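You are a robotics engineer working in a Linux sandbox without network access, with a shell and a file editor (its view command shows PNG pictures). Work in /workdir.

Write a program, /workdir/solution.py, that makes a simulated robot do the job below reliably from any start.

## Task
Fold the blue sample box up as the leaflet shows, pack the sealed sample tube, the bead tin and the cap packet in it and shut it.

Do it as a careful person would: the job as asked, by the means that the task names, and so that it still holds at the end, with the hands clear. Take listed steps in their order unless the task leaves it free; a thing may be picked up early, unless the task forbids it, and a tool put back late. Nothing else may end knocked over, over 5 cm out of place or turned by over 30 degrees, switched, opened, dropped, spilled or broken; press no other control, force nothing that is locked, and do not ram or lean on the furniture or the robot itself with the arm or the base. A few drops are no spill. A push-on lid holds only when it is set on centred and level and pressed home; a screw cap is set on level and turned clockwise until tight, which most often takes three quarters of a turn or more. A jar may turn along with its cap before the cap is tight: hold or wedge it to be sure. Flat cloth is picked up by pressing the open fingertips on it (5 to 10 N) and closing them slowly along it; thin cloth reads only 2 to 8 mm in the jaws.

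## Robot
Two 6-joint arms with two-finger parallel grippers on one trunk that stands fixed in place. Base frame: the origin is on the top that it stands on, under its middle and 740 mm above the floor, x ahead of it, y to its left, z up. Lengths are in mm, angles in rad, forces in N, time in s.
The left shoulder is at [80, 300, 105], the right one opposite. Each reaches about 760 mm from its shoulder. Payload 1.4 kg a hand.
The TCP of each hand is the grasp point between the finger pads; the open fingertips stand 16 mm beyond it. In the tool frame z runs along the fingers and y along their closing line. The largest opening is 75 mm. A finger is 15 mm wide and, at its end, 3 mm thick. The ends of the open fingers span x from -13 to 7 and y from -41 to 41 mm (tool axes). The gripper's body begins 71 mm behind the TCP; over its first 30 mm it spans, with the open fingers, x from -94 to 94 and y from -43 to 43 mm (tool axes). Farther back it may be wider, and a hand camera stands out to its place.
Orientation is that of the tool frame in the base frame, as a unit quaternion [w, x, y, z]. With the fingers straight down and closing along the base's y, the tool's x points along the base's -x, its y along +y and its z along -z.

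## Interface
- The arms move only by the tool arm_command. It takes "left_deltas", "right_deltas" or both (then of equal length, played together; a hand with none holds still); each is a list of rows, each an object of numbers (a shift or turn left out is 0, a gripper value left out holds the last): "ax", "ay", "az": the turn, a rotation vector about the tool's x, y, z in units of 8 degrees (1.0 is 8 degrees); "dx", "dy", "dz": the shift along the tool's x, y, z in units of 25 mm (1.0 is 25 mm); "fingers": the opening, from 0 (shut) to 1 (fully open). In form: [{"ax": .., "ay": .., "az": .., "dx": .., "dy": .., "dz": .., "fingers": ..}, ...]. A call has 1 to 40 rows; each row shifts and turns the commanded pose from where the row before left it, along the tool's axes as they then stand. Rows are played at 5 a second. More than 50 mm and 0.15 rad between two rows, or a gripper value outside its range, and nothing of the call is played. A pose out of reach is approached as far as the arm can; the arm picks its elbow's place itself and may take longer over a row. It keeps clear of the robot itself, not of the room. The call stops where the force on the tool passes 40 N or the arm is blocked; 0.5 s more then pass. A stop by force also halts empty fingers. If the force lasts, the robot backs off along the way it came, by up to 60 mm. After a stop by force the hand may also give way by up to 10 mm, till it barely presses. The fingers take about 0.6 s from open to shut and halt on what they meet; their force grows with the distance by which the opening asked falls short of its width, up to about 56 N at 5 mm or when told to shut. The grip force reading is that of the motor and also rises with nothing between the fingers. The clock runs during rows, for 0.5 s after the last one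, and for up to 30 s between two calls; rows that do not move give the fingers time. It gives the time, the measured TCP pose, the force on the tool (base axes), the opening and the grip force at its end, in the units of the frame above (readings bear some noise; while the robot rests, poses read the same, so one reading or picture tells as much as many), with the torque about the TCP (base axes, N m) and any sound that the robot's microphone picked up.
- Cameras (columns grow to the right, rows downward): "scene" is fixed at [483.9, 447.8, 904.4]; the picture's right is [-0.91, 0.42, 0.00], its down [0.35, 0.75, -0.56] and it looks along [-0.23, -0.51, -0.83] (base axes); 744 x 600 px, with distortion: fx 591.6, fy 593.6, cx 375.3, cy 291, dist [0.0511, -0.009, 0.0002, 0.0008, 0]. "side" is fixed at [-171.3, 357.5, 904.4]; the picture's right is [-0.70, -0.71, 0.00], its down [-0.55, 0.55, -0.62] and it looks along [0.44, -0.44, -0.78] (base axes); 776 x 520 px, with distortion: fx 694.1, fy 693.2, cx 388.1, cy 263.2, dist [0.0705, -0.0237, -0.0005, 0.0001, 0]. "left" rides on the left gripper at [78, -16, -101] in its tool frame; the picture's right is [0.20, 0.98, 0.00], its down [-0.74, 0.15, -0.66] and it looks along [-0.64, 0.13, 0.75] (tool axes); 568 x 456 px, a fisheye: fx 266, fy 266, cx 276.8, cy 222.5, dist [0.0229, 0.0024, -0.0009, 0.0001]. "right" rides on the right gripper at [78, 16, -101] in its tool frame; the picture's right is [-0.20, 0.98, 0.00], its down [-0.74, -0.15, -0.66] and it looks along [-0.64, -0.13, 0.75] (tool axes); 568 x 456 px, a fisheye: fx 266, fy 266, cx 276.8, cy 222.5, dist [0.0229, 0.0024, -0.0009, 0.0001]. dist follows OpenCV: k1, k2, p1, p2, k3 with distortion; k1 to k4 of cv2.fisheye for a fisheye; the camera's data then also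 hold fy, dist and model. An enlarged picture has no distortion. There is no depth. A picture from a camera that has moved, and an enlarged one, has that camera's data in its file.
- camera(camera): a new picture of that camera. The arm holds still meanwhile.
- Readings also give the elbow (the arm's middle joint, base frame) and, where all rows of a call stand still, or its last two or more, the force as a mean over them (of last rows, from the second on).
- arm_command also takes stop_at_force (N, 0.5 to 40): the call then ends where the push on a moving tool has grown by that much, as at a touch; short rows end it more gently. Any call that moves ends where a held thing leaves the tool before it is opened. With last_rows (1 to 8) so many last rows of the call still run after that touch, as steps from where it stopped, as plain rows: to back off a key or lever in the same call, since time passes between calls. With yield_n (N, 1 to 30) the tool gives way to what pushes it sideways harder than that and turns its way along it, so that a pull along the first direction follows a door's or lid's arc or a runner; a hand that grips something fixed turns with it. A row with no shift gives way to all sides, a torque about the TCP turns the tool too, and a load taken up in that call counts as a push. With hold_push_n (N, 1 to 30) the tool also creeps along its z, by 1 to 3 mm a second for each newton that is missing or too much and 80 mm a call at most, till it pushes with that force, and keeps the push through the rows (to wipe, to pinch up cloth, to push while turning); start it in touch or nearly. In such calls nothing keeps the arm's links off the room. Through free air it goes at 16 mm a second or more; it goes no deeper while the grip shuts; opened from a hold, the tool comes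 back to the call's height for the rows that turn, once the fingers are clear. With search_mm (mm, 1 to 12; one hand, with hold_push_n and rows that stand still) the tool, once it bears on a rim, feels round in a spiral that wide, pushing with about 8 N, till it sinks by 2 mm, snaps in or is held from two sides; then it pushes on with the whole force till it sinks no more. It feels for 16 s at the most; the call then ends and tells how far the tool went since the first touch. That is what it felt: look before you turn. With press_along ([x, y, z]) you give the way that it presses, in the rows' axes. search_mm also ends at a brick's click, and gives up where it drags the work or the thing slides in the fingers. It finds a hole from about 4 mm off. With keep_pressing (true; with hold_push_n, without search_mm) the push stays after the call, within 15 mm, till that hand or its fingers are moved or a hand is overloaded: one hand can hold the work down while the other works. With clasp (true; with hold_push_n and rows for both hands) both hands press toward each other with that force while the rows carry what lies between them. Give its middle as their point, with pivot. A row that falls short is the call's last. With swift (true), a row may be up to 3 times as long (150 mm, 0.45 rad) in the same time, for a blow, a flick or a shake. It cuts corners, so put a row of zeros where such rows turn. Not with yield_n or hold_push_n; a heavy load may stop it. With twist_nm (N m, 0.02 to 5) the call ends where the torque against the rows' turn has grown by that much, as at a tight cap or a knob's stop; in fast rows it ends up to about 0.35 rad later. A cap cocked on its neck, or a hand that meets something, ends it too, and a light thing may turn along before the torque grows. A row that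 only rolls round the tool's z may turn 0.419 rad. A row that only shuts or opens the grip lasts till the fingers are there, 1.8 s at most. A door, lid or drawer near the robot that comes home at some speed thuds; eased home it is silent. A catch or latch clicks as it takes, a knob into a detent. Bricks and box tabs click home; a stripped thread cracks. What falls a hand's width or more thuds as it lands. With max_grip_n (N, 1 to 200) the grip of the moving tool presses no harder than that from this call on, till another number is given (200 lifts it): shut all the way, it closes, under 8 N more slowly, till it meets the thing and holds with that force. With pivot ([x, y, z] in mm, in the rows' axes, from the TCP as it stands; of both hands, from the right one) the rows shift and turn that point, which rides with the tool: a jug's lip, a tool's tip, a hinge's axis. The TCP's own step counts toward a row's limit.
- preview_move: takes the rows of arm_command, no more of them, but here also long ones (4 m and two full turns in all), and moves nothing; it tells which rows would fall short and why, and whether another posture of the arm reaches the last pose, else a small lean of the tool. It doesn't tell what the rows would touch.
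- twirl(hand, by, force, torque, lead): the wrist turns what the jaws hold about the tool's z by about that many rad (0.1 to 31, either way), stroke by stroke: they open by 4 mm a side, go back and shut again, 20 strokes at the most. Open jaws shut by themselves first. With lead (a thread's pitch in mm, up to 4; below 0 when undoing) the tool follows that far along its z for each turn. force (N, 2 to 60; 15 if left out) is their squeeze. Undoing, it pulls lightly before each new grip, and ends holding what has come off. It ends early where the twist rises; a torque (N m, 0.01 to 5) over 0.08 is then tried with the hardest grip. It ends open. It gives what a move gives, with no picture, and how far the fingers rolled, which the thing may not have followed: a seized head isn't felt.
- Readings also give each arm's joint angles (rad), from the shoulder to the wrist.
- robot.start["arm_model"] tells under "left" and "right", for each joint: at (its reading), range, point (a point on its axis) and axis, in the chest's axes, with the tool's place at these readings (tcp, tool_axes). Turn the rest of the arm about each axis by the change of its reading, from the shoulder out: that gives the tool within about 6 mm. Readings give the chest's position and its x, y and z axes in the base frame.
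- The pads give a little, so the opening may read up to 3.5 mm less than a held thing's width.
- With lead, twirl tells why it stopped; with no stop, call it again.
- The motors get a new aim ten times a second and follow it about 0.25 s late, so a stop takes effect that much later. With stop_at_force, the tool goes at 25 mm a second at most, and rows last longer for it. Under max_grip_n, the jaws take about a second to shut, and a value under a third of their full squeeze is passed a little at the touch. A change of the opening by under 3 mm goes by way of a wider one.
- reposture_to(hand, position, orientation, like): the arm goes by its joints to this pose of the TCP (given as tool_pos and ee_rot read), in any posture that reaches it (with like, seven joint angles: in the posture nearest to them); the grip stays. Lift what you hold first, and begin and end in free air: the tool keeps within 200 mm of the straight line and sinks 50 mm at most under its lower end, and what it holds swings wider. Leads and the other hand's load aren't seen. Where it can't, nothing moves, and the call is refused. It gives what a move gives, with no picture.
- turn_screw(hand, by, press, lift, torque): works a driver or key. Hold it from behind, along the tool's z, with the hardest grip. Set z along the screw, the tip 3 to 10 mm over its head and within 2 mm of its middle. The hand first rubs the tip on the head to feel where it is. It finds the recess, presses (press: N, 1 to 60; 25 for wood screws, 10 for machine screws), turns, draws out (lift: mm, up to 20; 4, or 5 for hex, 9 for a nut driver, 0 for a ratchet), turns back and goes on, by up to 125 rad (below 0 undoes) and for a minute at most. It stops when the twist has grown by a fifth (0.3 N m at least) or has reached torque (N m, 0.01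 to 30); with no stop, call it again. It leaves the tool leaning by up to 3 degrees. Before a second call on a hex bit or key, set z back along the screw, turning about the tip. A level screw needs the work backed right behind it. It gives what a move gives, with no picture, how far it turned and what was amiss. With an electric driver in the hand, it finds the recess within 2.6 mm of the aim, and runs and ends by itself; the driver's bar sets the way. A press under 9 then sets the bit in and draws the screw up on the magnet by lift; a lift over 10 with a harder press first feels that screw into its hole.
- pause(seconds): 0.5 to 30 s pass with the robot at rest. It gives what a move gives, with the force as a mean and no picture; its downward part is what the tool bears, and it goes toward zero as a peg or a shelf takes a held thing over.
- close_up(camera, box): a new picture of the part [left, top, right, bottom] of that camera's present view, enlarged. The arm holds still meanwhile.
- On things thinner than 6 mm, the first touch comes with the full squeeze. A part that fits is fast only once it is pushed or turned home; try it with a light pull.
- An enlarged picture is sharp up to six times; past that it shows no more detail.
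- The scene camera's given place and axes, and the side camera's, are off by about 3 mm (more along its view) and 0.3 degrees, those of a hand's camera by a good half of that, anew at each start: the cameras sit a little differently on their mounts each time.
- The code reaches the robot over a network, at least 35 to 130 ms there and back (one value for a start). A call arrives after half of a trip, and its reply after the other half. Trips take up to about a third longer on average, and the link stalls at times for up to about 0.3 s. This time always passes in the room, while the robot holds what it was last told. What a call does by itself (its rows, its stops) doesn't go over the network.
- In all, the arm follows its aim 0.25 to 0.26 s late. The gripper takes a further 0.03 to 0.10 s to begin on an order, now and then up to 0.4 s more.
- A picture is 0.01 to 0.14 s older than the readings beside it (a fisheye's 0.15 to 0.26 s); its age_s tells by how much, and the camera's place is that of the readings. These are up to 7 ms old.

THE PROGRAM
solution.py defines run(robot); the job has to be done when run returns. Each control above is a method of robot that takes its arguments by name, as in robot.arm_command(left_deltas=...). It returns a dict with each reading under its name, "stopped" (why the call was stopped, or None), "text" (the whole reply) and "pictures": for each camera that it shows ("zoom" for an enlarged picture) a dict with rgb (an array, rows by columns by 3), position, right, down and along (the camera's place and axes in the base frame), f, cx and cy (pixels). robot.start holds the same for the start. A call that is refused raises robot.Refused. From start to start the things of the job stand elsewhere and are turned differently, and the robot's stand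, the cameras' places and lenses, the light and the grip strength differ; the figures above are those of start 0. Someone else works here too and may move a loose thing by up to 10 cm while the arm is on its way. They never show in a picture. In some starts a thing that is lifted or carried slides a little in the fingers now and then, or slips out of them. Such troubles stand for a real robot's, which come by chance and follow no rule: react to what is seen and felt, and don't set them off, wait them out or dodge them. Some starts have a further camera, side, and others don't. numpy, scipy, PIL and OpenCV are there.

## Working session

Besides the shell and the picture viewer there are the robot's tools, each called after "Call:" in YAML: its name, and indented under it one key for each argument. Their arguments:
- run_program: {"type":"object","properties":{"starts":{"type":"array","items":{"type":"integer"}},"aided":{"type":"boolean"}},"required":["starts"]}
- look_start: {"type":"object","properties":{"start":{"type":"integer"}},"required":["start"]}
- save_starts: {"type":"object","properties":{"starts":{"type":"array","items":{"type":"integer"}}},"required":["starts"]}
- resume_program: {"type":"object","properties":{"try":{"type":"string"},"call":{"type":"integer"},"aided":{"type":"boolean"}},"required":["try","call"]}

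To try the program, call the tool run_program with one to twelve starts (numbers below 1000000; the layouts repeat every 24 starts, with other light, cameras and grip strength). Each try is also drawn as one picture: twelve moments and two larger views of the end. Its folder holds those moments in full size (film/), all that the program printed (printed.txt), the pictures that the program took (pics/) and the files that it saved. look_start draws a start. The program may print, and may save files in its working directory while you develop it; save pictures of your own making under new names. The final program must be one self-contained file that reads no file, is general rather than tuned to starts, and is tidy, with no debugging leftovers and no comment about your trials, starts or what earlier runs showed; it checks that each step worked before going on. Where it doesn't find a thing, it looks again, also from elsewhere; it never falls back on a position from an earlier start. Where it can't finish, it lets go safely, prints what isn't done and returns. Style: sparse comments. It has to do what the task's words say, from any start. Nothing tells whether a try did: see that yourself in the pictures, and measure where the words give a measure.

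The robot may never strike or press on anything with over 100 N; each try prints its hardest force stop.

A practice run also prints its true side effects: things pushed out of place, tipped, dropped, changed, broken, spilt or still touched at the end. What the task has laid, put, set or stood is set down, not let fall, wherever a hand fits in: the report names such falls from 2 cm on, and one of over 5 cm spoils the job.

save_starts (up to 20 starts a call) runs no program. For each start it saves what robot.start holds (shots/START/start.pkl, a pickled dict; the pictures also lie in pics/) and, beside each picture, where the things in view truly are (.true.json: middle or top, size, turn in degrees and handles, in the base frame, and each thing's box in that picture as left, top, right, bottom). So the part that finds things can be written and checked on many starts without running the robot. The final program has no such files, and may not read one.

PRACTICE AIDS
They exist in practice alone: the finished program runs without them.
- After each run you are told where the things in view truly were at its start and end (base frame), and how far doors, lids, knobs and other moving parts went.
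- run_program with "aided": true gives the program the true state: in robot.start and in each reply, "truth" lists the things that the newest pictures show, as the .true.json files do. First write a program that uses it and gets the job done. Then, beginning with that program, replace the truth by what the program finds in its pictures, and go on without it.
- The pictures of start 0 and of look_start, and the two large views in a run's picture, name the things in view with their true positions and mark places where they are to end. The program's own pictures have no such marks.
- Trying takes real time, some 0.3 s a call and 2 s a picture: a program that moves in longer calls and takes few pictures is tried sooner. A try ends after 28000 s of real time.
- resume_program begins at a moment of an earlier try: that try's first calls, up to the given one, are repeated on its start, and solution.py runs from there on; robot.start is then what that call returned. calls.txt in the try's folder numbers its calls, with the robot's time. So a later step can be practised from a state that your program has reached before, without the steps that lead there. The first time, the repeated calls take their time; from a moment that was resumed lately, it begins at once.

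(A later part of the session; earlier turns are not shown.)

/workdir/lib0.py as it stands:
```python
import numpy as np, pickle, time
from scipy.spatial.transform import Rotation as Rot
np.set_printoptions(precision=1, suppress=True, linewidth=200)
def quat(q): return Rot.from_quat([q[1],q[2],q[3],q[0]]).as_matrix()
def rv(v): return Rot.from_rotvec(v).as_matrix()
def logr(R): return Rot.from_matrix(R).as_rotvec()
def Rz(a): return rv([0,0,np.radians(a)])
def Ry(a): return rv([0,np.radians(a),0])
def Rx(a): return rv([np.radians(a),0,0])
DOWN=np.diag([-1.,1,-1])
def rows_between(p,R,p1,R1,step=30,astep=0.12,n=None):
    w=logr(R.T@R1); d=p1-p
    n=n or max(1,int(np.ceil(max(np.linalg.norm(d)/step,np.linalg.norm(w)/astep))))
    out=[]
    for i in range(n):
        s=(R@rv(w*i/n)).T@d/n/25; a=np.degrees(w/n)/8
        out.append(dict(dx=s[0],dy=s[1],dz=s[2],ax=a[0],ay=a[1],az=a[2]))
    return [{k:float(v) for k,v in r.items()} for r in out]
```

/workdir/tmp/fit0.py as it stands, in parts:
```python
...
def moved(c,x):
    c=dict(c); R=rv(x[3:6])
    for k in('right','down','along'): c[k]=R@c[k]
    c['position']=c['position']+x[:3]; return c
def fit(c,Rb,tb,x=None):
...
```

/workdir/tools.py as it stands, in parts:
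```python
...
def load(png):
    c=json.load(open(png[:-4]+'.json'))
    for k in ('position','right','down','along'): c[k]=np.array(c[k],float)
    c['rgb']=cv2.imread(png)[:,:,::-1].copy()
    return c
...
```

View /workdir/tmp/a.png

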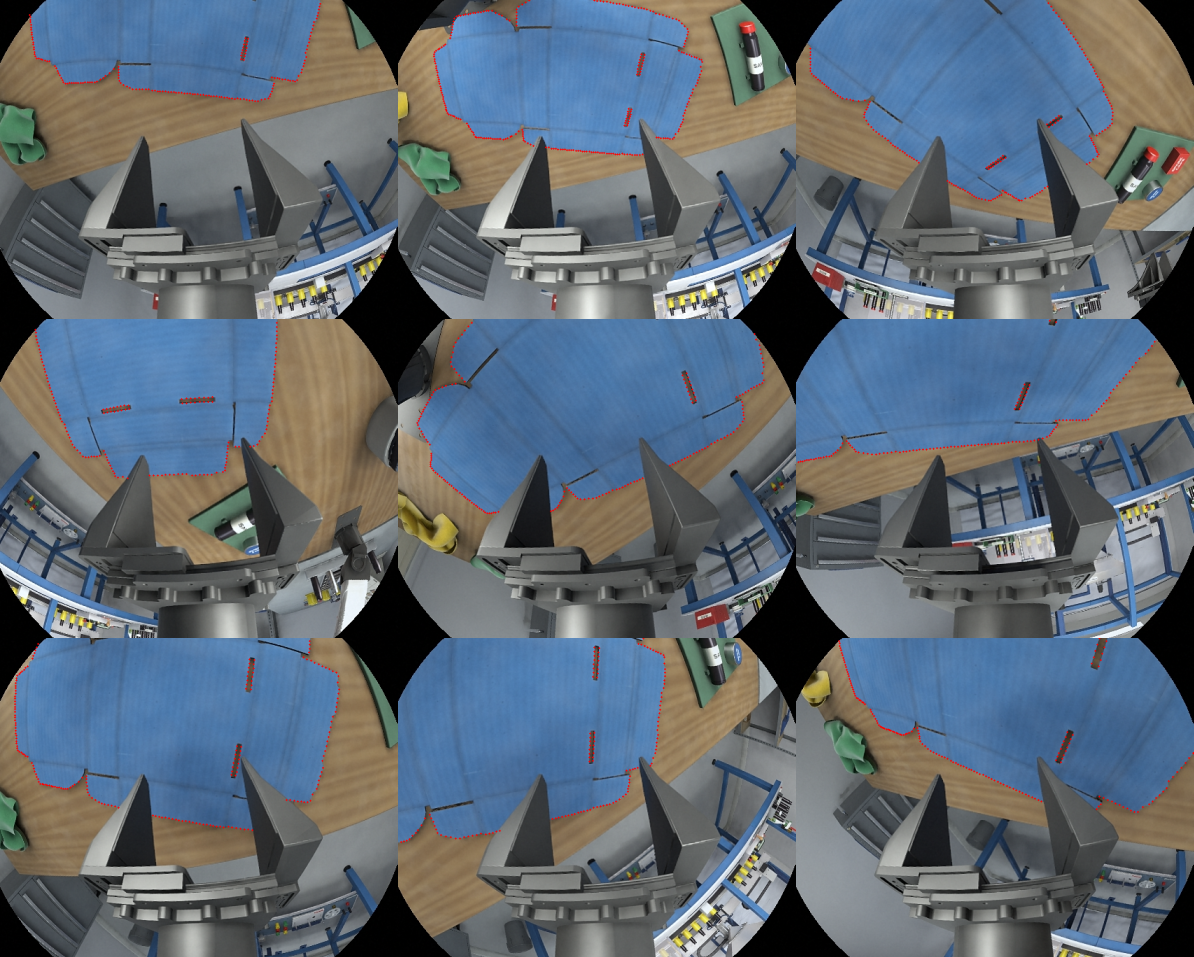

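```bash
cd /workdir; cat > kin.py <<'E'
import numpy as np, pickle, time, cv2
from scipy.spatial.transform import Rotation as Rot
np.set_printoptions(precision=1, suppress=True, linewidth=200)
def quat(q): return Rot.from_quat([q[1],q[2],q[3],q[0]]).as_matrix()
def rv(v): return cv2.Rodrigues(np.asarray(v,float))[0]
def logr(R): return Rot.from_matrix(R).as_rotvec()
def Rz(a): return rv([0,0,np.radians(a)])
def Ry(a): return rv([0,np.radians(a),0])
def Rx(a): return rv([np.radians(a),0,0])
DOWN=np.diag([-1.,1,-1])
SIDE={'left':1,'right':-1}
UPPER,FORE,BEND,WRIST=264.0,252.23,0.2402,74.0
TOOL=np.array([44.0,0,166.3])
LOW=np.array([-2.583,-1.536,0.035,-1.536,-1.536,-2.059]); HIGH=np.array([2.583,2.059,3.054,1.536,1.536,2.059])
def canon(h,j):
    s=-SIDE[h]
    return np.array([s*j[0],j[1],j[3],j[4],s*(j[5]-np.pi/2),s*j[6]])
def chain(h,q):
    R1=rv([0,0,q[0]]); b=np.array([60,300.*SIDE[h],105])
    d=lambda a:R1@[np.sin(a),0,np.cos(a)]
    s=b+R1@[20,0,0]; e=s+UPPER*d(q[1]); w=e+FORE*d(q[1]+q[2]-BEND); W=w+WRIST*d(q[1:4].sum())
    R4=R1@rv([0,q[1:4].sum(),0]); R=R4@rv([q[4],0,0])@rv([0,0,q[5]])
    return np.array([b,s,e,w,W,W]),np.array([[0,0,1],R1[:,1],R1[:,1],R1[:,1],R4[:,0],R[:,2]]),W+R@TOOL,R
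def fk(h,q): return chain(h,q)[2:]
def ik(h,p,R):
    W=p-R@TOOL-[60,300*SIDE[h],105]
    q0=np.arctan2(W[1],W[0]); M=rv([0,0,-q0])@R
    q4=-np.arcsin(np.clip(M[1,2],-1,1)); t=np.arctan2(M[0,2],M[2,2])%(2*np.pi); q5=np.arctan2(M[1,0],M[1,1])
    x,z=np.hypot(W[0],W[1])-20-WRIST*np.sin(t),W[2]-WRIST*np.cos(t)
    c=(x*x+z*z-UPPER**2-FORE**2)/(2*UPPER*FORE); e=np.arccos(np.clip(c,-1,1))
    q1=np.arctan2(x,z)-np.arctan2(FORE*np.sin(e),UPPER+FORE*np.cos(e))
    q=np.array([q0,q1,e+BEND,t-q1-e-BEND,q4,q5])
    return q,min((q-LOW).min(),(HIGH-q).min(),(1-c)*2)
def rows_between(p,R,p1,R1,step=30,astep=0.12,n=None):
    w=logr(R.T@R1); d=p1-p
    n=n or max(1,int(np.ceil(max(np.linalg.norm(d)/step,np.linalg.norm(w)/astep))))
    out=[]
    for i in range(n):
        s=(R@rv(w*i/n)).T@d/n/25; a=np.degrees(w/n)/8
        out.append(dict(dx=s[0],dy=s[1],dz=s[2],ax=a[0],ay=a[1],az=a[2]))
    return [{k:float(v) for k,v in r.items()} for r in out]
E
python3 - <<'E'
from kin import *
np.set_printoptions(precision=3)
for i in (0,1,7):
  d=pickle.load(open(f'shots/{i}/start.pkl','rb'))
  for h in SIDE:
    q=canon(h,d['arm_model'][h]['at']); p,R=fk(h,q); print(p-d[h+'_tool_pos'],np.degrees(logr(R.T@quat(d[h+'_ee_rot']))),ik(h,p,R)[0]-q, R-np.array(d['arm_model'][h]['tool_axes']).T if 0 else '')
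E
cat kin.py > solution.py; cat >> solution.py <<'E'
def run(robot):
    r=robot.start; log=[]; rng=np.random.default_rng(1)
    box=[t for t in r['truth'] if t['name']=='blue sample box'][0]; c=np.array(box['centre'])
    for h in ('right','left'):
        p,R=np.array(r[h+'_tool_pos']),quat(r[h+'_ee_rot']); p0,R0=p,R
        k=0
        while k<22:
            tgt=c+[rng.uniform(-60,80),rng.uniform(-90,120),rng.uniform(70,130)]
            az=np.degrees(np.arctan2(tgt[1]-300*SIDE[h],tgt[0]-60))
            Rt=Rz(az)@Ry(rng.uniform(-35,25))@Rx(rng.uniform(-30,30))@Rz(rng.uniform(-70,70))@DOWN
            w=logr(R.T@Rt)
            if min(ik(h,p+(tgt-p)*s,R@rv(w*s))[1] for s in np.linspace(0.1,1,10))<0.08: continue
            if (tgt-Rt@[0,0,110]-c)[:2]@(tgt-Rt@[0,0,110]-c)[:2]>150**2: continue
            r=robot.arm_command(**{h+'_deltas':rows_between(p,R,tgt,Rt,45,0.145)+[{}]}); p,R=tgt,Rt
            q=canon(h,r[h+'_joint angles']); a,b=fk(h,q)
            print(h,r['clock'],'err',r[h+'_tool_pos']-p,np.degrees(logr(quat(r[h+'_ee_rot'])@R.T)),'fk',a-r[h+'_tool_pos'],r['stopped'],file=open('o.txt','a'))
            pic=robot.camera(camera=h)['pictures'][h]; log.append((h,{k:v for k,v in r.items() if k!='truth'},pic,p,R)); k+=1
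        r=robot.reposture_to(hand=h,position=[300,400*SIDE[h],130],orientation=[0,0,1,0])
    pickle.dump((box,log),open('log.pkl','wb'))
E
```

```text
[ 0.074 -0.125  0.105] [-0.001 -0.031  0.03 ] [ 0. -0.  0. -0.  0.  0.] 
[-0.139 -0.186 -0.09 ] [-0.069 -0.031  0.004] [-0.  0.  0. -0.  0. -0.] 
[ 0.228 -0.066  0.118] [-0.017  0.005 -0.079] [ 0. -0.  0. -0.  0.  0.] 
[ 0.019 -0.086  0.011] [ 0.017 -0.075 -0.046] [-0.  0. -0.  0.  0. -0.] 
[-0.084  0.039  0.084] [ 0.013 -0.099  0.015] [ 0. -0.  0.  0.  0.  0.] 
[ 0.032 -0.278  0.034] [-0.022 -0.019  0.07 ] [-0. -0.  0.  0.  0. -0.] 
```

Call:
run_program:
  starts: [13,7]
  aided: true

```text
start 13: the program ran to its end; ended at 104 s after 90 calls; force stops 0; side effects: none; picture: runs/006_start13/film.png
truly, at the start (base frame, mm): blue sample box middle [197.0, -170.0, 2.0], turned 104.0 degrees; sealed sample tube middle [194.0, 58.0, 21.0], turned -166.0 degrees; blue sample box inside top [195.0, -171.0, 3.0], turned 104.0 degrees; bead tin middle [213.0, 160.0, 18.0], turned -166.0 degrees; cap packet middle [131.0, 140.0, 18.0], turned -162.0 degrees; blue sample box left front ear middle [312.0, -248.0, 2.0], turned to -0.0 degrees (shut 90.0, open 0.0); blue sample box inner wall middle [333.0, -137.0, 2.0], turned to 0.0 degrees (shut 90.0, open 0.0); blue sample box left side middle [222.0, -270.0, 2.0], turned to 0.0 degrees (shut 90.0, open 0.0); blue sample box wall top middle [309.0, -142.0, 2.0], turned to -0.0 degrees (shut 90.0, open 0.0); blue sample box front wall middle [285.0, -148.0, 2.0], turned to -0.0 degrees (shut 90.0, open 0.0); blue sample box left back ear middle [134.0, -292.0, 2.0], turned to 0.0 degrees (shut 90.0, open 0.0); blue sample box right front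 ear middle [262.0, -48.0, 2.0], turned to -0.0 degrees (shut 90.0, open 0.0); sample board middle [182.0, 106.0, 7.0], turned -166.0 degrees; blue sample box back wall middle [109.0, -192.0, 2.0], turned to -0.0 degrees (shut 90.0, open 0.0); blue sample box right side middle [172.0, -70.0, 2.0], turned to 0.0 degrees (shut 90.0, open 0.0); green wiping cloth middle [242.0, -618.0, 19.0], its own corners [[267.0, -687.0, 1.0], [330.0, -607.0, 19.0], [292.0, -580.0, 19.0], [179.0, -700.0, 1.0]], 28% lying open
truly, at the end (base frame, mm): blue sample box middle [192.0, -169.0, 2.0], turned 105.0 degrees; sealed sample tube middle [194.0, 58.0, 21.0], turned -166.0 degrees; blue sample box inside top [191.0, -169.0, 3.0], turned 105.0 degrees; bead tin middle [213.0, 160.0, 18.0], turned -166.0 degrees; cap packet middle [131.0, 140.0, 18.0], turned -162.0 degrees; blue sample box left side middle [219.0, -269.0, 2.0], turned to 0.0 degrees (shut 90.0, open 0.0); blue sample box left front ear middle [309.0, -244.0, 2.0], turned to 0.1 degrees (shut 90.0, open 0.0); blue sample box left back ear middle [132.0, -292.0, 2.0], turned to 0.0 degrees (shut 90.0, open 0.0); green wiping cloth middle [242.0, -618.0, 19.0], its own corners [[267.0, -687.0, 1.0], [330.0, -607.0, 19.0], [292.0, -580.0, 19.0], [179.0, -700.0, 1.0]], 28% lying open; short black tube middle [111.0, 580.0, 63.0], turned 90.0 degrees; blue sample box front wall middle [280.0, -145.0, 2.0], turned to 0.0 degrees (shut 90.0, open 0.0); blue sample box wall top middle [304.0, -139.0, 2.0], turned to -0.0 degrees (shut 90.0, open 0.0); blue sample box inner wall middle [327.0, -132.0, 2.0], turned to -0.0 degrees (shut 90.0, open 0.0); blue sample box left lid wing middle [44.0, -306.0, 2.0], turned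 to 0.0 degrees (shut 90.0, open 0.0); short silver tube middle [53.0, 580.0, 63.0], turned 90.0 degrees; blue sample box back wall middle [105.0, -193.0, 2.0], turned to 0.0 degrees (shut 90.0, open 0.0)
truly, parts that move: blue sample box left front ear turns from 90 (shut) to 0 (open) degrees: -0 at the start, -0 to 0.1 on the way, 0.1 at the end; blue sample box inner wall turns from 90 (shut) to 0 (open) degrees: 0 at the start, 0 to 0 on the way, -0 at the end; blue sample box left side turns from 90 (shut) to 0 (open) degrees: 0 at the start, 0 to 0 on the way, 0 at the end; blue sample box wall top turns from 90 (shut) to 0 (open) degrees: -0 at the start, -0 to -0 on the way, -0 at the end; blue sample box front wall turns from 90 (shut) to 0 (open) degrees: -0 at the start, -0 to 0.1 on the way, 0 at the end; blue sample box left back ear turns from 90 (shut) to 0 (open) degrees: 0 at the start, 0 to 0 on the way, 0 at the end; blue sample box right front ear turns from 90 (shut) to 0 (open) degrees: -0 at the start, -0 to 0.1 on the way, 0.1 at the end; blue sample box back wall turns from 90 (shut) to 0 (open) degrees: -0 at the start, -0 to -0 on the way, 0 at the end

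start 7: the program ran to its end; ended at 103 s after 90 calls; force stops 0; side effects: none; picture: runs/006_start7/film.png
truly, at the start (base frame, mm): blue sample box middle [245.0, -133.0, 2.0], turned 150.0 degrees; sealed sample tube middle [253.0, 155.0, 21.0], turned -88.0 degrees; blue sample box inside top [244.0, -135.0, 3.0], turned 150.0 degrees; bead tin middle [156.0, 193.0, 18.0], turned -88.0 degrees; cap packet middle [159.0, 109.0, 18.0], turned -84.0 degrees; blue sample box left back ear middle [288.0, -263.0, 2.0], turned to 0.0 degrees (shut 90.0, open 0.0); blue sample box left side middle [334.0, -185.0, 2.0], turned to 0.0 degrees (shut 90.0, open 0.0); blue sample box left lid wing middle [235.0, -335.0, 2.0], turned to 0.0 degrees (shut 90.0, open 0.0); blue sample box left front ear middle [381.0, -105.0, 2.0], turned to -0.0 degrees (shut 90.0, open 0.0); blue sample box back wall middle [199.0, -211.0, 2.0], turned to -0.0 degrees (shut 90.0, open 0.0); sample board middle [203.0, 153.0, 7.0], turned -88.0 degrees; blue sample box lid middle [156.0, -285.0, 2.0], turned to 0.0 degrees (shut 90.0, open 0.0); green wiping cloth middle [242.0, -518.0, 19.0], its own corners [[267.0, -587.0, 1.0], [330.0, -507.0, 19.0], [292.0, -480.0, 19.0], [179.0, -600.0, 1.0]], 28% lying open; blue sample box front wall middle [291.0, -55.0, 2.0], turned to -0.0 degrees (shut 90.0, open 0.0); blue sample box wall top middle [303.0, -33.0, 2.0], turned to -0.0 degrees (shut 90.0, open 0.0); blue sample box lid flap middle [115.0, -355.0, 2.0], turned to 0.0 degrees (shut 90.0, open 0.0)
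truly, at the end (base frame, mm): blue sample box middle [245.0, -133.0, 2.0], turned 150.0 degrees; sealed sample tube middle [253.0, 155.0, 21.0], turned -88.0 degrees; blue sample box inside top [244.0, -135.0, 3.0], turned 150.0 degrees; bead tin middle [156.0, 193.0, 18.0], turned -88.0 degrees; cap packet middle [159.0, 109.0, 18.0], turned -84.0 degrees; blue sample box left lid wing middle [235.0, -335.0, 2.0], turned to 0.0 degrees (shut 90.0, open 0.0); green wiping cloth middle [242.0, -518.0, 19.0], its own corners [[267.0, -587.0, 1.0], [330.0, -507.0, 19.0], [292.0, -480.0, 19.0], [179.0, -600.0, 1.0]], 28% lying open; blue sample box left back ear middle [288.0, -263.0, 2.0], turned to 0.0 degrees (shut 90.0, open 0.0); blue sample box lid middle [156.0, -285.0, 2.0], turned to 0.0 degrees (shut 90.0, open 0.0); blue sample box lid flap middle [115.0, -355.0, 2.0], turned to 0.0 degrees (shut 90.0, open 0.0); blue sample box back wall middle [199.0, -211.0, 2.0], turned to -0.0 degrees (shut 90.0, open 0.0); blue sample box left side middle [334.0, -185.0, 2.0], turned to 0.0 degrees (shut 90.0, open 0.0); sample board middle [203.0, 153.0, 7.0], turned -88.0 degrees; blue sample box right lid wing middle [74.0, -241.0, 2.0], turned to 0.0 degrees (shut 90.0, open 0.0); blue sample box left front ear middle [381.0, -105.0, 2.0], turned to -0.0 degrees (shut 90.0, open 0.0); blue sample box right back ear middle [111.0, -159.0, 2.0], turned to 0.0 degrees (shut 90.0, open 0.0)
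truly, parts that move: blue sample box left back ear turns from 90 (shut) to 0 (open) degrees: 0 at the start, 0 to 0 on the way, 0 at the end; blue sample box left side turns from 90 (shut) to 0 (open) degrees: 0 at the start, 0 to 0 on the way, 0 at the end; blue sample box left lid wing turns from 90 (shut) to 0 (open) degrees: 0 at the start, 0 to 0 on the way, 0 at the end; blue sample box left front ear turns from 90 (shut) to 0 (open) degrees: -0 at the start, -0 to -0 on the way, -0 at the end; blue sample box back wall turns from 90 (shut) to 0 (open) degrees: -0 at the start, -0 to -0 on the way, -0 at the end; blue sample box lid turns from 90 (shut) to 0 (open) degrees: 0 at the start, 0 to 0 on the way, 0 at the end; blue sample box front wall turns from 90 (shut) to 0 (open) degrees: -0 at the start, -0 to -0 on the way, -0 at the end; blue sample box wall top turns from 90 (shut) to 0 (open) degrees: -0 at the start, -0 to -0 on the way, -0 at the end
```

```bash
cd /workdir; ls runs; head -30 runs/*start13/o.txt | cut -c1-130
```

```text
003_start12
004_start22
005_start22
006_start13
006_start7
right 2.2 err [ 0.7  0.5 -0.2] [ 0.1  0.1 -0. ] fk [-0.   0.1  0. ] None
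right 4.1 err [ 0.5 -1.8  0.4] [ 0.1 -0.  -0.1] fk [-0.3  0.5  0.1] None
right 6.6 err [ 0.3  0.9 -0. ] [-0.  -0.4 -0.1] fk [-0.  -0.1 -0.1] None
right 8.3 err [-0.1 -0.  -1.7] [0.1 0.2 0.1] fk [-0.   0.2  0.1] None
right 10.5 err [-0.2  0.3 -0.8] [-0.1 -0.3  0.1] fk [ 0.3  0.2 -0. ] None
right 12.8 err [-1.8 -0.4 -0.3] [ 0.1 -0.1  0.1] fk [ 0.2  0.  -0. ] None
right 15.1 err [-0.7  0.9 -0.6] [-0.  -0.   0.3] fk [ 0.2  0.1 -0. ] None
right 17.9 err [ 0.7  0.4 -0.3] [-0.3 -0.1  0.3] fk [-0.  -0.3 -0.3] None
right 21.8 err [-0.6 -0.8  0.4] [-0.3  0.1 -0.2] fk [ 0.1 -0.2  0.1] None
right 24.9 err [0.8 0.3 0.5] [-0.2 -0.3 -0. ] fk [-0.  -0.2 -0.1] None
right 26.8 err [-0.6  0.2  1.7] [ 0.  -0.3  0.2] fk [-0.2 -0.1 -0.1] None
right 28.3 err [-0.2 -0.7  0.7] [ 0.2 -0.2  0.1] fk [0.3 0.2 0.2] None
right 30.8 err [ 0.7 -0.6 -0.6] [ 0.1 -0.4  0. ] fk [0.2 0.3 0.1] None
right 33.1 err [-0.9  1.3 -0. ] [-0.1 -0.1  0.1] fk [-0.2 -0.3 -0.1] None
right 35.6 err [-0.4  1.5  0.2] [0.2 0.  0.2] fk [ 0.  -0.4 -0.1] None
right 37.9 err [ 0.5 -0.2  0.1] [ 0.1 -0.4  0.4] fk [ 0.1 -0.1  0.2] None
right 39.6 err [ 0.6 -0.8 -0.1] [ 0.1 -0.1  0.3] fk [0.2 0.5 0.6] None
right 41.1 err [11.3 23.5  5.2] [ 2.   1.9 -2.6] fk [-0.2 -0.   0. ] None
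right 43.6 err [15.5 19.5  4.8] [ 1.8  1.6 -2.4] fk [-0.1 -0.2  0.2] None
right 45.2 err [18.4 20.5  8.1] [ 1.7  1.7 -2.7] fk [-0.   0.  -0.1] None
right 48.9 err [13.4 22.7  6.5] [ 1.9  1.8 -2.8] fk [ 0.1 -0.1  0.2] None
right 50.6 err [15.1 19.4  6.5] [ 1.8  1.8 -2.4] fk [ 0.   0.  -0.1] None
left 55.4 err [ 0.1 -1.2 -2.9] [0.1 0.2 0.1] fk [-0.1  0.1 -0.1] None
left 56.9 err [ 1.3  0.8 -1.9] [-0.  -0.2 -0.1] fk [-0.5  0.   0.1] None
left 58.8 err [ 0.4  0.9 -2.1] [-0.1  0.1  0.3] fk [ 0.   0.4 -0.7] None
left 61.0 err [ 0.8  0.7 -0.5] [0.1 0.  0.3] fk [ 0.2  0.3 -0.1] None
left 62.9 err [-0.2  0.8 -2.1] [ 0.2 -0.  -0.1] fk [-0.3 -0.  -0.2] None
left 66.8 err [ 0.6  1.  -0.8] [ 0.3 -0.2  0.2] fk [-0.1 -0.4  0.2] None
left 69.1 err [-0.3 -1.3 -0.4] [-0.  0.  0.] fk [ 0.   0.2 -0.5] None
left 71.2 err [64.9 46.9 19.7] [-17.3  27.2  32.8] fk [0.4 0.  0.7] None
```

```bash
cd /workdir; cat > tmp/cal.py <<'E'
import sys; sys.path.insert(0,'/workdir'); sys.path.insert(0,'/workdir/tmp')
from fit0 import *
from kin import *
for run in ('runs/006_start13','runs/006_start7'):
    box,log=pickle.load(open(run+'/log.pkl','rb'))
    out=[]
    for i,(h,r,c,p,R) in enumerate(log):
        ex=[l for l in r['text'].split('\n') if not l.startswith(('left','right','chest','clock'))]
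        if ex: print(i,h,p,r[h+'_tool_pos'],np.round(canon(h,r[h+'_joint angles']),2).tolist(),ex)
        best=None
        for roll in (0,-5,5):
            Rt=quat(r[h+'_ee_rot']); pt=np.array(r[h+'_tool_pos']); W=pt-Rt@TOOL; w=Rt[:,2]*np.radians(roll)
            x0=np.r_[W+rv(w)@(c['position']-W)-c['position'],w]
            try: x,res,ok,u=fit(c,Rz(box['yaw']),np.array([*box['centre'][:2],0.]),x0)
            except Exception as e: continue
            sc=(abs(res)<0.5).sum()
            if best is None or sc>best[0]: best=(sc,x,len(res),u[ok][abs(res)<0.5])
        out.append((h,r,moved(c,best[1]),c,best[0],best[2],p,R))
    print([(o[4],o[5]) for o in out])
    for o in out: o[2].pop('rgb');o[3].pop('rgb')
    pickle.dump(out,open(run+'/fit.pkl','wb'))
E
python3 tmp/cal.py | sed 's/np.int64//g'
```

```text
29 left [ 146.1 -249.    84.7] [211.0, -202.1, 104.4] [-1.39, 0.88, 0.69, 1.17, -0.26, 0.44] ['the left forearm leant on something, up to 17 N']
30 left [ 188.2 -247.7  110.4] [245.9, -179.3, 100.1] [-1.02, 0.36, 1.88, -0.14, 0.66, 0.36] ['the left forearm leant on something, up to 14 N']
[((149), 157), ((170), 170), ((165), 176), ((117), 120), ((192), 206), ((149), 149), ((172), 190), ((173), 175), ((144), 146), ((123), 128), ((130), 138), ((144), 149), ((179), 187), ((146), 150), ((104), 116), ((159), 171), ((153), 156), ((177), 181), ((150), 160), ((152), 165), ((168), 179), ((118), 123), ((239), 257), ((221), 245), ((162), 180), ((186), 207), ((188), 210), ((156), 162), ((129), 134), ((107), 109), ((116), 125), ((157), 164), ((123), 142), ((175), 201), ((149), 170), ((129), 142), ((155), 168), ((140), 154), ((150), 165), ((60), 75), ((144), 149), ((92), 99), ((155), 162), ((164), 170)]
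[((157), 158), ((163), 178), ((193), 196), ((117), 127), ((179), 186), ((177), 179), ((172), 178), ((228), 237), ((139), 150), ((117), 123), ((130), 137), ((152), 157), ((163), 168), ((151), 154), ((112), 113), ((175), 179), ((150), 160), ((177), 186), ((158), 164), ((191), 204), ((154), 180), ((132), 154), ((215), 233), ((207), 223), ((173), 197), ((206), 217), ((202), 228), ((168), 185), ((160), 162), ((164), 172), ((148), 150), ((201), 213), ((106), 133), ((170), 176), ((210), 224), ((180), 213), ((168), 181), ((141), 156), ((123), 146), ((152), 174), ((120), 136), ((119), 136), ((166), 181), ((126), 136)]
```

```bash
cd /workdir; python3 - <<'E'
from tools import *
from kin import *
for run in ('runs/006_start13','runs/006_start7'):
  box,log=pickle.load(open(run+'/log.pkl','rb')); prev=0
  for i,(h,r,c,p,R) in enumerate(log):
    e=np.linalg.norm(r[h+'_tool_pos']-p)
    if abs(e-prev)>4: print(run,i,h,r['clock'],p,r[h+'_tool_pos'],np.round(canon(h,r[h+'_joint angles']),2).tolist(),np.round(ik(h,p,R)[0],2).tolist(),r[h+'_force'],r[h+'_elbow'])
    prev=e
print(log[3][1]['text'])
box,log=pickle.load(open('runs/006_start13/log.pkl','rb')); print(log[17][1]['text'][-400:])
E
```

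```text
runs/006_start13 17 right 41.1 [ 152.4 -217.3   89. ] [163.7, -193.8, 94.2] [1.01, -0.54, 2.33, 1.13, 0.23, 0.15] [1.05, -0.65, 2.41, 1.18, 0.27, 0.14] [-0.1, 0.1, -0.2] [-1.1, -398.1, 332.0]
runs/006_start13 22 left 55.4 [165.2 -52.5 117.5] [165.3, -53.7, 114.6] [-1.38, 0.33, 1.48, 1.11, -0.17, 0.19] [-1.38, 0.33, 1.47, 1.12, -0.17, 0.19] [-1.3, 1.4, -0.2] [79.9, 195.9, 355.1]
runs/006_start13 29 left 71.2 [ 146.1 -249.    84.7] [211.0, -202.1, 104.4] [-1.39, 0.88, 0.69, 1.17, -0.26, 0.44] [-1.64, 1.08, 0.55, 1.17, -0.59, 0.97] [0.4, 4.0, -0.7] [98.9, 80.0, 273.0]
runs/006_start13 30 left 73.5 [ 188.2 -247.7  110.4] [245.9, -179.3, 100.1] [-1.02, 0.36, 1.88, -0.14, 0.66, 0.36] [-1.26, 0.79, 0.87, 0.95, 0.49, 1.1] [0.8, -1.3, 0.5] [119.0, 202.9, 352.1]
runs/006_start13 31 left 77.2 [ 175.  -139.   120.3] [176.3, -93.9, 98.9] [-0.96, 0.17, 2.09, 0.26, 0.63, -1.27] [-1.16, 0.58, 1.14, 1.13, 0.28, -0.64] [1.1, 0.1, 0.4] [96.9, 247.0, 365.0]
runs/006_start13 32 left 79.4 [ 250.9 -162.    88.4] [235.7, -92.5, 38.8] [-1.06, 0.41, 1.7, 0.79, -0.03, -1.71] [-1.26, 0.74, 0.98, 1.16, -0.49, -1.22] [-0.5, 1.3, 0.4] [121.1, 190.9, 347.1]
runs/006_start13 33 left 83.7 [ 193.2 -186.3  130.4] [220.9, -120.2, 105.7] [-1.2, 0.3, 1.64, 0.62, 0.14, 0.46] [-1.43, 0.64, 1.03, 1.06, -0.17, 1.01] [0.1, 1.1, -0.2] [95.1, 210.1, 357.9]
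runs/006_start13 34 left 86.0 [ 173.5 -177.8  104. ] [192.8, -131.7, 92.6] [-1.05, 0.25, 1.93, 0.16, 0.53, -0.39] [-1.27, 0.64, 1.08, 0.98, 0.26, 0.26] [0.1, -0.8, 0.3] [102.0, 226.0, 360.9]
runs/006_start13 35 left 87.6 [214.5 -65.5  72.1] [149.1, -38.3, 28.5] [-1.25, 0.09, 2.16, 0.41, 0.0, -0.55] [-1.3, 0.29, 1.75, 0.7, -0.29, 0.13] [-0.2, 1.6, 0.1] [74.0, 257.9, 367.9]
runs/006_start13 36 left 89.9 [ 236.3 -108.1  120.3] [205.0, -43.7, 64.2] [-0.94, 0.12, 2.06, 0.55, 0.27, -1.25] [-1.15, 0.5, 1.22, 1.1, -0.13, -0.72] [-0.5, 0.5, -0.1] [91.0, 257.0, 366.9]
runs/006_start13 37 left 91.6 [ 261.8 -172.    87.9] [248.2, -103.2, 46.8] [-0.86, 0.32, 2.25, -0.3, 0.52, -1.3] [-1.03, 0.6, 1.31, 0.68, 0.3, -0.57] [-1.0, 1.6, 6.7] [126.9, 222.0, 356.0]
runs/006_start13 39 left 94.8 [ 261.3 -106.    96.5] [218.0, -50.0, 39.8] [-0.81, 0.35, 1.99, 0.55, 0.59, -1.28] [-1.03, 0.8, 0.81, 1.43, 0.04, -0.82] [0.6, -2.2, 5.3] [136.0, 219.8, 353.0]
runs/006_start13 40 left 96.7 [ 247.4 -154.6   85.6] [226.7, -87.2, 35.7] [-1.11, 0.31, 1.86, 0.57, -0.12, -1.34] [-1.28, 0.56, 1.32, 0.79, -0.48, -0.72] [-1.4, 0.2, 0.6] [105.1, 209.0, 356.2]
runs/006_start13 41 left 99.0 [ 161.6 -245.1   76.5] [211.8, -202.6, 85.3] [-1.01, 0.55, 1.87, -0.28, 0.7, -1.43] [-1.2, 0.95, 0.78, 0.95, 0.52, -0.63] [-1.2, 0.1, 0.6] [143.9, 166.0, 330.1]
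runs/006_start13 42 left 100.9 [ 167.6 -134.1  103.8] [164.7, -100.8, 87.3] [-1.07, 0.32, 1.74, 0.75, 0.39, -1.2] [-1.29, 0.73, 0.9, 1.37, -0.08, -0.73] [0.1, -0.2, -0.1] [109.0, 210.1, 356.0]
runs/006_start13 43 left 102.6 [ 167.4 -155.6   77.9] [166.5, -128.8, 70.0] [-1.16, 0.46, 1.54, 0.94, 0.19, -1.67] [-1.36, 0.84, 0.79, 1.44, -0.31, -1.24] [1.5, -0.9, 0.4] [115.0, 174.0, 341.1]
runs/006_start7 29 left 69.8 [ 194.1 -212.    84.7] [222.0, -191.5, 92.6] [-1.44, 0.82, 0.91, 1.05, -0.43, 0.69] [-1.55, 0.88, 0.92, 1.0, -0.6, 0.96] [0.6, 2.8, -1.7] [87.8, 88.1, 284.0]
runs/006_start7 30 left 72.0 [ 236.2 -210.7  110.4] [268.0, -176.1, 106.5] [-1.02, 0.45, 1.56, 0.37, 0.63, 0.78] [-1.16, 0.67, 1.08, 0.86, 0.49, 1.11] [1.5, -0.7, 0.4] [130.0, 186.0, 342.9]
runs/006_start7 31 left 75.6 [ 223.  -102.   120.3] [225.8, -72.4, 104.0] [-0.88, 0.28, 1.75, 0.71, 0.49, -0.87] [-1.02, 0.49, 1.28, 1.08, 0.28, -0.63] [0.1, -0.1, -0.5] [119.2, 228.0, 359.1]
runs/006_start7 32 left 77.6 [ 298.9 -125.    88.4] [297.8, -81.8, 60.7] [-1.01, 0.5, 1.45, 0.95, -0.26, -1.45] [-1.15, 0.67, 1.09, 1.11, -0.49, -1.22] [-1.5, 1.8, -0.4] [137.0, 175.9, 337.3]
runs/006_start7 34 left 83.0 [ 241.2 -149.3  130.4] [257.5, -110.2, 114.9] [-1.19, 0.38, 1.47, 0.81, -0.0, 0.75] [-1.32, 0.55, 1.18, 1.0, -0.17, 1.0] [0.5, -1.9, 0.4] [104.1, 190.9, 350.0]
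runs/006_start7 35 left 85.2 [ 221.5 -140.8  104. ] [232.3, -113.8, 96.9] [-1.02, 0.34, 1.65, 0.57, 0.43, -0.01] [-1.15, 0.54, 1.25, 0.93, 0.26, 0.26] [1.2, -1.6, 0.4] [117.1, 207.9, 354.0]
runs/006_start7 36 left 86.9 [262.5 -28.5  72.1] [232.1, -2.6, 40.3] [-1.09, 0.14, 2.04, 0.56, -0.12, -0.17] [-1.15, 0.25, 1.8, 0.69, -0.29, 0.13] [-0.1, -0.2, -0.6] [85.9, 250.9, 367.1]
runs/006_start7 37 left 89.1 [284.3 -71.1 120.3] [274.2, -28.9, 86.1] [-0.86, 0.25, 1.73, 0.82, 0.1, -0.94] [-1.01, 0.45, 1.29, 1.07, -0.13, -0.72] [0.6, -1.1, -0.4] [115.8, 235.0, 361.0]
runs/006_start7 40 left 93.7 [309.3 -69.   96.5] [292.5, -24.8, 57.6] [-0.74, 0.5, 1.54, 1.0, 0.31, -0.97] [-0.89, 0.75, 0.9, 1.39, 0.04, -0.82] [-1.1, 1.4, -0.4] [168.1, 202.0, 336.9]
runs/006_start7 41 left 95.5 [ 295.4 -117.6   85.6] [290.4, -77.4, 55.9] [-1.05, 0.39, 1.67, 0.67, -0.3, -1.02] [-1.16, 0.51, 1.4, 0.77, -0.48, -0.73] [-0.2, -0.8, -0.1] [119.2, 195.9, 348.9]
runs/006_start7 42 left 98.7 [209.8 -50.3  90. ] [192.7, -33.9, 71.7] [-1.06, 0.43, 1.53, 1.12, 0.42, 0.52] [-1.17, 0.63, 1.13, 1.43, 0.15, 0.69] [-1.2, 0.8, -0.8] [123.0, 187.2, 345.0]
runs/006_start7 43 left 101.5 [ 209.6 -208.1   76.5] [234.6, -185.3, 83.1] [-0.97, 0.59, 1.57, 0.3, 0.68, -0.96] [-1.08, 0.81, 1.05, 0.84, 0.52, -0.62] [0.7, -0.1, -1.1] [155.1, 162.9, 324.2]
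clock: 8.2
left_tool_pos: [399.4, 297.7, 109.1]
left_ee_rot: [0.004, -0.001, 1.0, -0.001]
left_force: [0.2, 0.6, -0.6]
left_ft_torque: [0.01, 0.04, -0.03]
left_opening: 75.1
left_finger_force: 0.0
left_joint angles: [0.005, 0.428, 0.0, 1.365, 1.342, 1.569, 0.007]
left_elbow: [189.9, 299.0, 345.2]
right_tool_pos: [318.9, -68.6, 102.6]
right_ee_rot: [-0.116, 0.767, -0.598, 0.201]
right_force: [0.1, -1.7, 0.2]
right_ft_torque: [0.08, 0.01, -0.02]
right_opening: 75.1
right_finger_force: 0.1
right_joint angles: [1.018, 0.197, 0.0, 1.805, 0.939, 1.998, -0.843]
right_elbow: [98.0, -239.0, 364.0]
right joints allow a turn about the tool's z of: [2.967, -1.222]
chest position: [0.0, 0.0, 105.1]
chest axes: [[1.0, 0.0, 0.0], [0.0, 1.0, 0.0], [0.0, 0.0, 1.0]]
_joint angles: [1.011, -0.538, 0.0, 2.334, 1.131, 1.799, 0.147]
right_elbow: [-1.1, -398.1, 332.0]
right hand out of reach, approached as far as the arm can: row 4 (row 4: the arm would meet the robot's body; short by 27.0 mm and 0.07 rad)
right joints allow a turn about the tool's z of: [1.92, 0.0]
chest position: [-0.1, -0.0, 105.1]
chest axes: [[1.0, 0.0, 0.0], [0.0, 1.0, 0.0], [0.0, 0.0, 1.0]]
```

View /workdir/runs/006_start13/film.png

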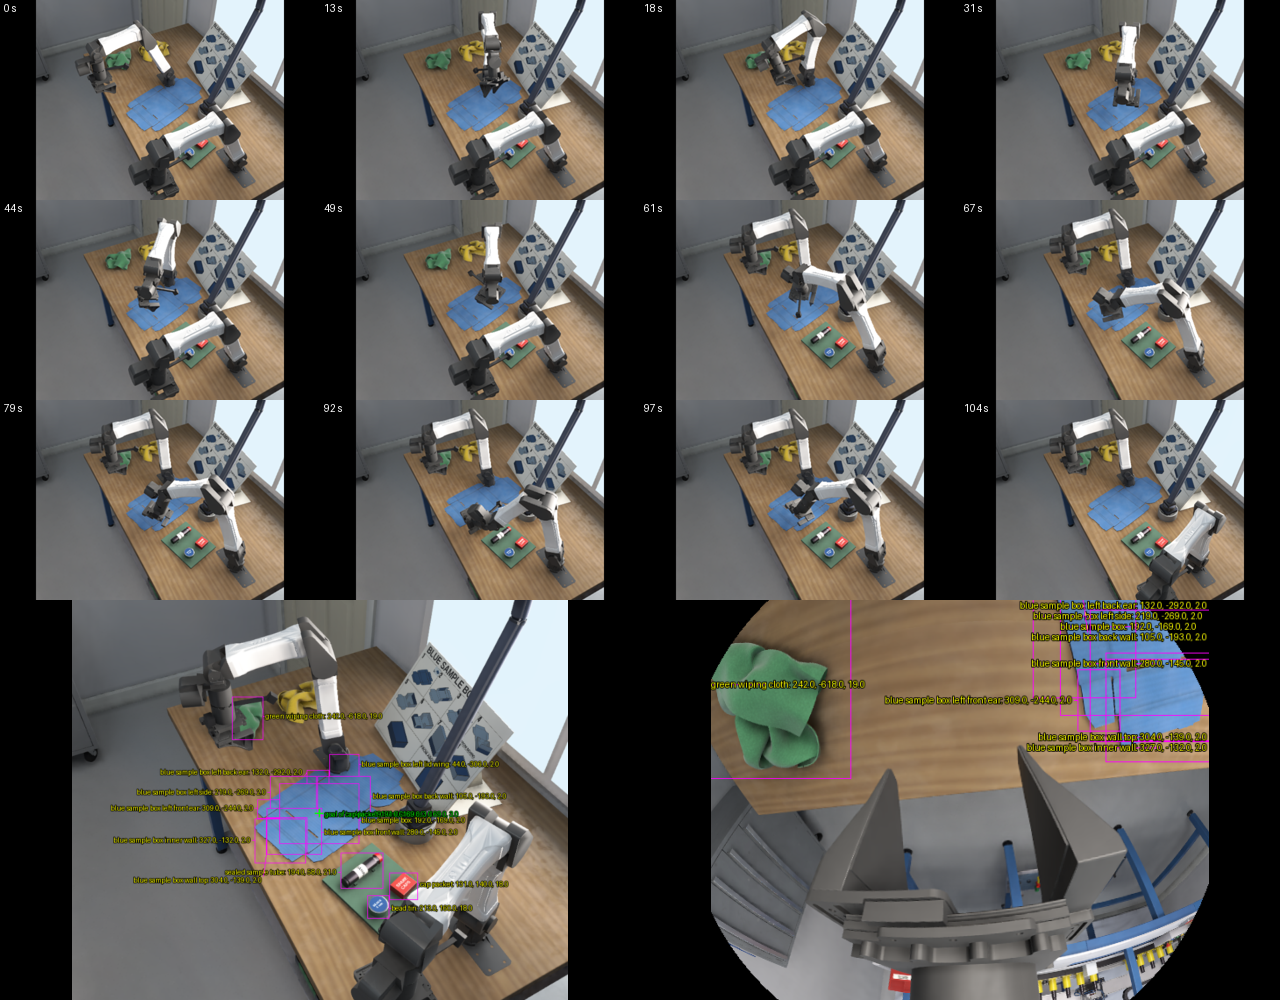

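```bash
cd /workdir; cat > tmp/cal2.py <<'E'
import sys; sys.path.insert(0,'/workdir')
from kin import *
from scipy.optimize import least_squares
np.set_printoptions(precision=2)
def grav(h,q):
    P,A,p,R=chain(h,q)
    ms=[(1.47,(P[1]+P[2])/2,2),(0.98,(P[2]+P[3])/2,3),(0.47,P[3]*0.3+0.7*P[4],4),(0.4,P[4],5),(0.6,P[4]+R@[10,0,70],6)]
    return np.array([sum(np.cross(c-P[j],[0,0,-9.81*m])@A[j] for m,c,k in ms if j<k) for j in range(6)])/1000
def cam(c): return c['position'],np.stack([c['right'],c['down'],c['along']],1)
for run,sel in (('runs/006_start7',range(44)),('runs/006_start13',range(32))):
  out=pickle.load(open(run+'/fit.pkl','rb'))
  for h in ('right','left'):
    D=[]; prev=None
    for i,(hh,r,ct,cr,n,m,p,R) in enumerate(out):
        if hh!=h or i not in sel: continue
        q=canon(h,r[h+'_joint angles']); pt,Rt=cam(ct); pr,Rr=cam(cr); p,R=np.array(r[h+'_tool_pos']),quat(r[h+'_ee_rot'])
        D.append((q,grav(h,q),np.sign(q-prev) if prev is not None else q*0,pt,Rt,pr,Rr)); prev=q
    mt=np.mean([fk(h,d[0])[1].T@(d[5]-fk(h,d[0])[0]) for d in D],0); mR=Rot.from_matrix([fk(h,d[0])[1].T@d[6] for d in D]).mean().as_matrix()
    for mode in ('off','off+sag','off+sag+back','off+sag+gsign+back'):
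        def res(x,raw=False):
            o=[]
            for q,g,s,pt,Rt,pr,Rr in D:
                dq=np.radians(x[:6]+('sag' in mode)*x[15:21]*g+('back' in mode)*x[21:27]*s+('gsign' in mode)*x[27:33]*np.tanh(g/0.05))
                p,R=fk(h,q+dq); B=Rz(x[14]); pc=B@(pt-[240,-140,0])+[240+x[12],-140+x[13],0]; Rc=B@Rt
                Rtool=Rc@(rv(np.radians(x[9:12]))@mR).T; ptool=pc-Rtool@(mt+x[6:9])
                o.append(np.r_[ptool-p,np.degrees(logr(Rtool@R.T))*3])
            o=np.array(o)
            return o if raw else np.r_[o.ravel(),x[:6]/10,x[6:9]/4,x[9:12]*2,x[12:14]/2,x[14],x[15:]/2]
        r=least_squares(res,np.zeros(33),loss='soft_l1'); x=r.x; o=res(x,True)
        print(run[-7:],h,mode,'rms',o.std(0)/[1,1,1,3,3,3],'\n    off',x[:6],'mount',x[6:12],'box',x[12:15],'\n    sag',x[15:21],'back',x[21:27],'gs',x[27:])
print(np.array([d[1] for d in D]).std(0),np.array([d[1] for d in D]).mean(0))
E
python3 tmp/cal2.py
```

```text
_start7 right off rms [1.   0.85 0.56 0.24 0.28 0.2 ] 
    off [ 0.52 -0.16  1.28  1.78  1.89 -0.31] mount [-1.78  0.63 -2.18 -0.18 -0.02 -0.02] box [-12.47  -3.45  -0.15] 
    sag [0. 0. 0. 0. 0. 0.] back [0. 0. 0. 0. 0. 0.] gs [0. 0. 0. 0. 0. 0.]
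_start7 right off+sag rms [0.82 0.82 0.49 0.21 0.16 0.21] 
    off [ 0.66 -0.74  0.98  2.12  1.91 -0.21] mount [-1.78  0.59 -0.15 -0.19  0.02 -0.02] box [-13.16  -3.5   -0.11] 
    sag [0.   0.06 0.01 0.74 0.61 0.13] back [0. 0. 0. 0. 0. 0.] gs [0. 0. 0. 0. 0. 0.]
_start7 right off+sag+back rms [0.73 0.71 0.55 0.19 0.16 0.16] 
    off [ 0.63 -0.56  0.82  2.12  1.91 -0.2 ] mount [-1.86  0.67 -0.13 -0.16  0.01 -0.03] box [-12.77  -3.29  -0.13] 
    sag [-0.    0.04  0.03  0.63  0.24 -0.23] back [-0.07 -0.11 -0.14 -0.09 -0.05 -0.12] gs [0. 0. 0. 0. 0. 0.]
_start7 right off+sag+gsign+back rms [0.61 0.76 0.53 0.19 0.15 0.15] 
    off [ 0.67 -0.48  0.5   2.12  1.94 -0.14] mount [-1.79  0.66 -0.07 -0.19  0.02 -0.03] box [-12.69  -3.07  -0.15] 
    sag [ 0.    0.04  0.08  0.14 -0.31  0.01] back [-0.07 -0.08 -0.09 -0.08 -0.04 -0.11] gs [ 0.   -0.02  0.02  0.22  0.09 -0.1 ]
_start7 left off rms [1.23 0.94 0.92 0.18 0.19 0.19] 
    off [ 2.14  1.53 -0.47  4.76 -1.7  -1.66] mount [-2.19  0.56  2.63 -0.04  0.15 -0.02] box [-1.53  5.03  1.63] 
    sag [0. 0. 0. 0. 0. 0.] back [0. 0. 0. 0. 0. 0.] gs [0. 0. 0. 0. 0. 0.]
_start7 left off+sag rms [1.14 0.79 0.8  0.17 0.15 0.2 ] 
    off [ 2.08  1.94 -3.46  4.83 -1.64 -1.65] mount [-2.2   0.82  3.7  -0.07  0.22 -0.02] box [-1.5   4.15  1.56] 
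    sag [ 0.   -0.04  0.51  0.3   0.72  0.32] back [0. 0. 0. 0. 0. 0.] gs [0. 0. 0. 0. 0. 0.]
_start7 left off+sag+back rms [1.1  0.79 0.81 0.16 0.15 0.18] 
    off [ 2.05  2.22 -3.64  4.78 -1.66 -1.66] mount [-2.24  0.78  2.76 -0.06  0.18 -0.02] box [-1.48  3.84  1.55] 
    sag [-0.   -0.06  0.54  0.22  0.43 -0.29] back [-0.09 -0.01 -0.01  0.   -0.09 -0.04] gs [0. 0. 0. 0. 0. 0.]
_start7 left off+sag+gsign+back rms [1.08 0.77 0.8  0.16 0.15 0.19] 
    off [ 2.05  2.09 -3.28  4.1  -1.69 -1.69] mount [-2.26  0.73  2.55 -0.04  0.18 -0.02] box [-1.51  4.02  1.59] 
    sag [ 0.   -0.06  0.51  0.1   0.04  0.01] back [-0.1  -0.01 -0.01  0.01 -0.08 -0.06] gs [ 0.    0.08 -0.13  0.68  0.08 -0.1 ]
start13 right off rms [0.81 0.71 0.56 0.17 0.28 0.16] 
    off [ 0.52 -0.11  0.97 -0.36  1.27 -2.52] mount [-4.12 -0.66 -0.34  0.17 -0.17  0.01] box [-3.08 -2.49  0.05] 
    sag [0. 0. 0. 0. 0. 0.] back [0. 0. 0. 0. 0. 0.] gs [0. 0. 0. 0. 0. 0.]
start13 right off+sag rms [0.56 0.59 0.51 0.17 0.19 0.16] 
    off [ 0.6  -0.75  0.75 -0.11  1.31 -2.47] mount [-4.35 -0.83  1.05  0.13 -0.1   0.01] box [-3.62 -2.87  0.06] 
    sag [ 0.    0.09  0.02  0.62  0.41 -0.44] back [0. 0. 0. 0. 0. 0.] gs [0. 0. 0. 0. 0. 0.]
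start13 right off+sag+back rms [0.52 0.47 0.43 0.17 0.18 0.16] 
    off [ 0.53 -0.74  0.72 -0.12  1.32 -2.5 ] mount [-4.39 -0.59  1.07  0.13 -0.11  0.  ] box [-3.52 -2.84  0.06] 
    sag [ 0.    0.1   0.03  0.66  0.22 -0.66] back [-0.05 -0.14 -0.1   0.02 -0.04 -0.05] gs [0. 0. 0. 0. 0. 0.]
start13 right off+sag+gsign+back rms [0.47 0.44 0.43 0.18 0.13 0.15] 
    off [ 0.57 -0.72  0.58 -0.13  1.36 -2.43] mount [-4.39 -0.62  1.2   0.09 -0.11  0.  ] box [-3.46 -2.7   0.05] 
    sag [ 0.    0.09  0.04  0.24 -0.29 -0.01] back [-0.06 -0.12 -0.07  0.02 -0.03 -0.05] gs [-0.    0.02  0.02  0.2   0.09 -0.28]
start13 left off rms [1.17 0.89 1.   0.28 0.15 0.26] 
    off [-1.33  0.42  0.71 -2.02 -2.67  1.48] mount [-0.69 -1.63  1.1  -0.2   0.08  0.05] box [ 0.58 -0.38 -1.17] 
    sag [0. 0. 0. 0. 0. 0.] back [0. 0. 0. 0. 0. 0.] gs [0. 0. 0. 0. 0. 0.]
start13 left off+sag rms [1.1  0.74 0.76 0.27 0.16 0.28] 
    off [-1.3   0.03  3.23 -2.19 -2.68  1.57] mount [-0.75 -1.86  1.84 -0.16  0.07  0.06] box [ 0.66 -0.57 -1.21] 
    sag [ 0.    0.04 -0.52  0.89  0.05  0.52] back [0. 0. 0. 0. 0. 0.] gs [0. 0. 0. 0. 0. 0.]
start13 left off+sag+back rms [1.07 0.73 0.73 0.21 0.11 0.29] 
    off [-1.31  0.32  3.52 -2.15 -2.8   1.53] mount [-0.88 -1.98  1.49 -0.11 -0.05  0.07] box [ 0.64 -0.56 -1.16] 
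    sag [ 0.    0.02 -0.58  0.93 -0.5   0.1 ] back [-0.06  0.01 -0.03 -0.02 -0.13 -0.17] gs [0. 0. 0. 0. 0. 0.]
start13 left off+sag+gsign+back rms [1.07 0.73 0.73 0.21 0.11 0.29] 
    off [-1.3   0.28  3.44 -2.01 -2.8   1.53] mount [-0.87 -1.99  1.54 -0.11 -0.06  0.07] box [ 0.63 -0.52 -1.16] 
    sag [ 0.    0.02 -0.59  0.94 -0.58  0.02] back [-0.06  0.01 -0.03 -0.02 -0.13 -0.17] gs [ 0.    0.01  0.13 -0.13  0.01  0.05]
[0.   1.35 0.18 0.28 0.13 0.02] [ 0.    9.16  5.2   0.49 -0.05  0.  ]
```

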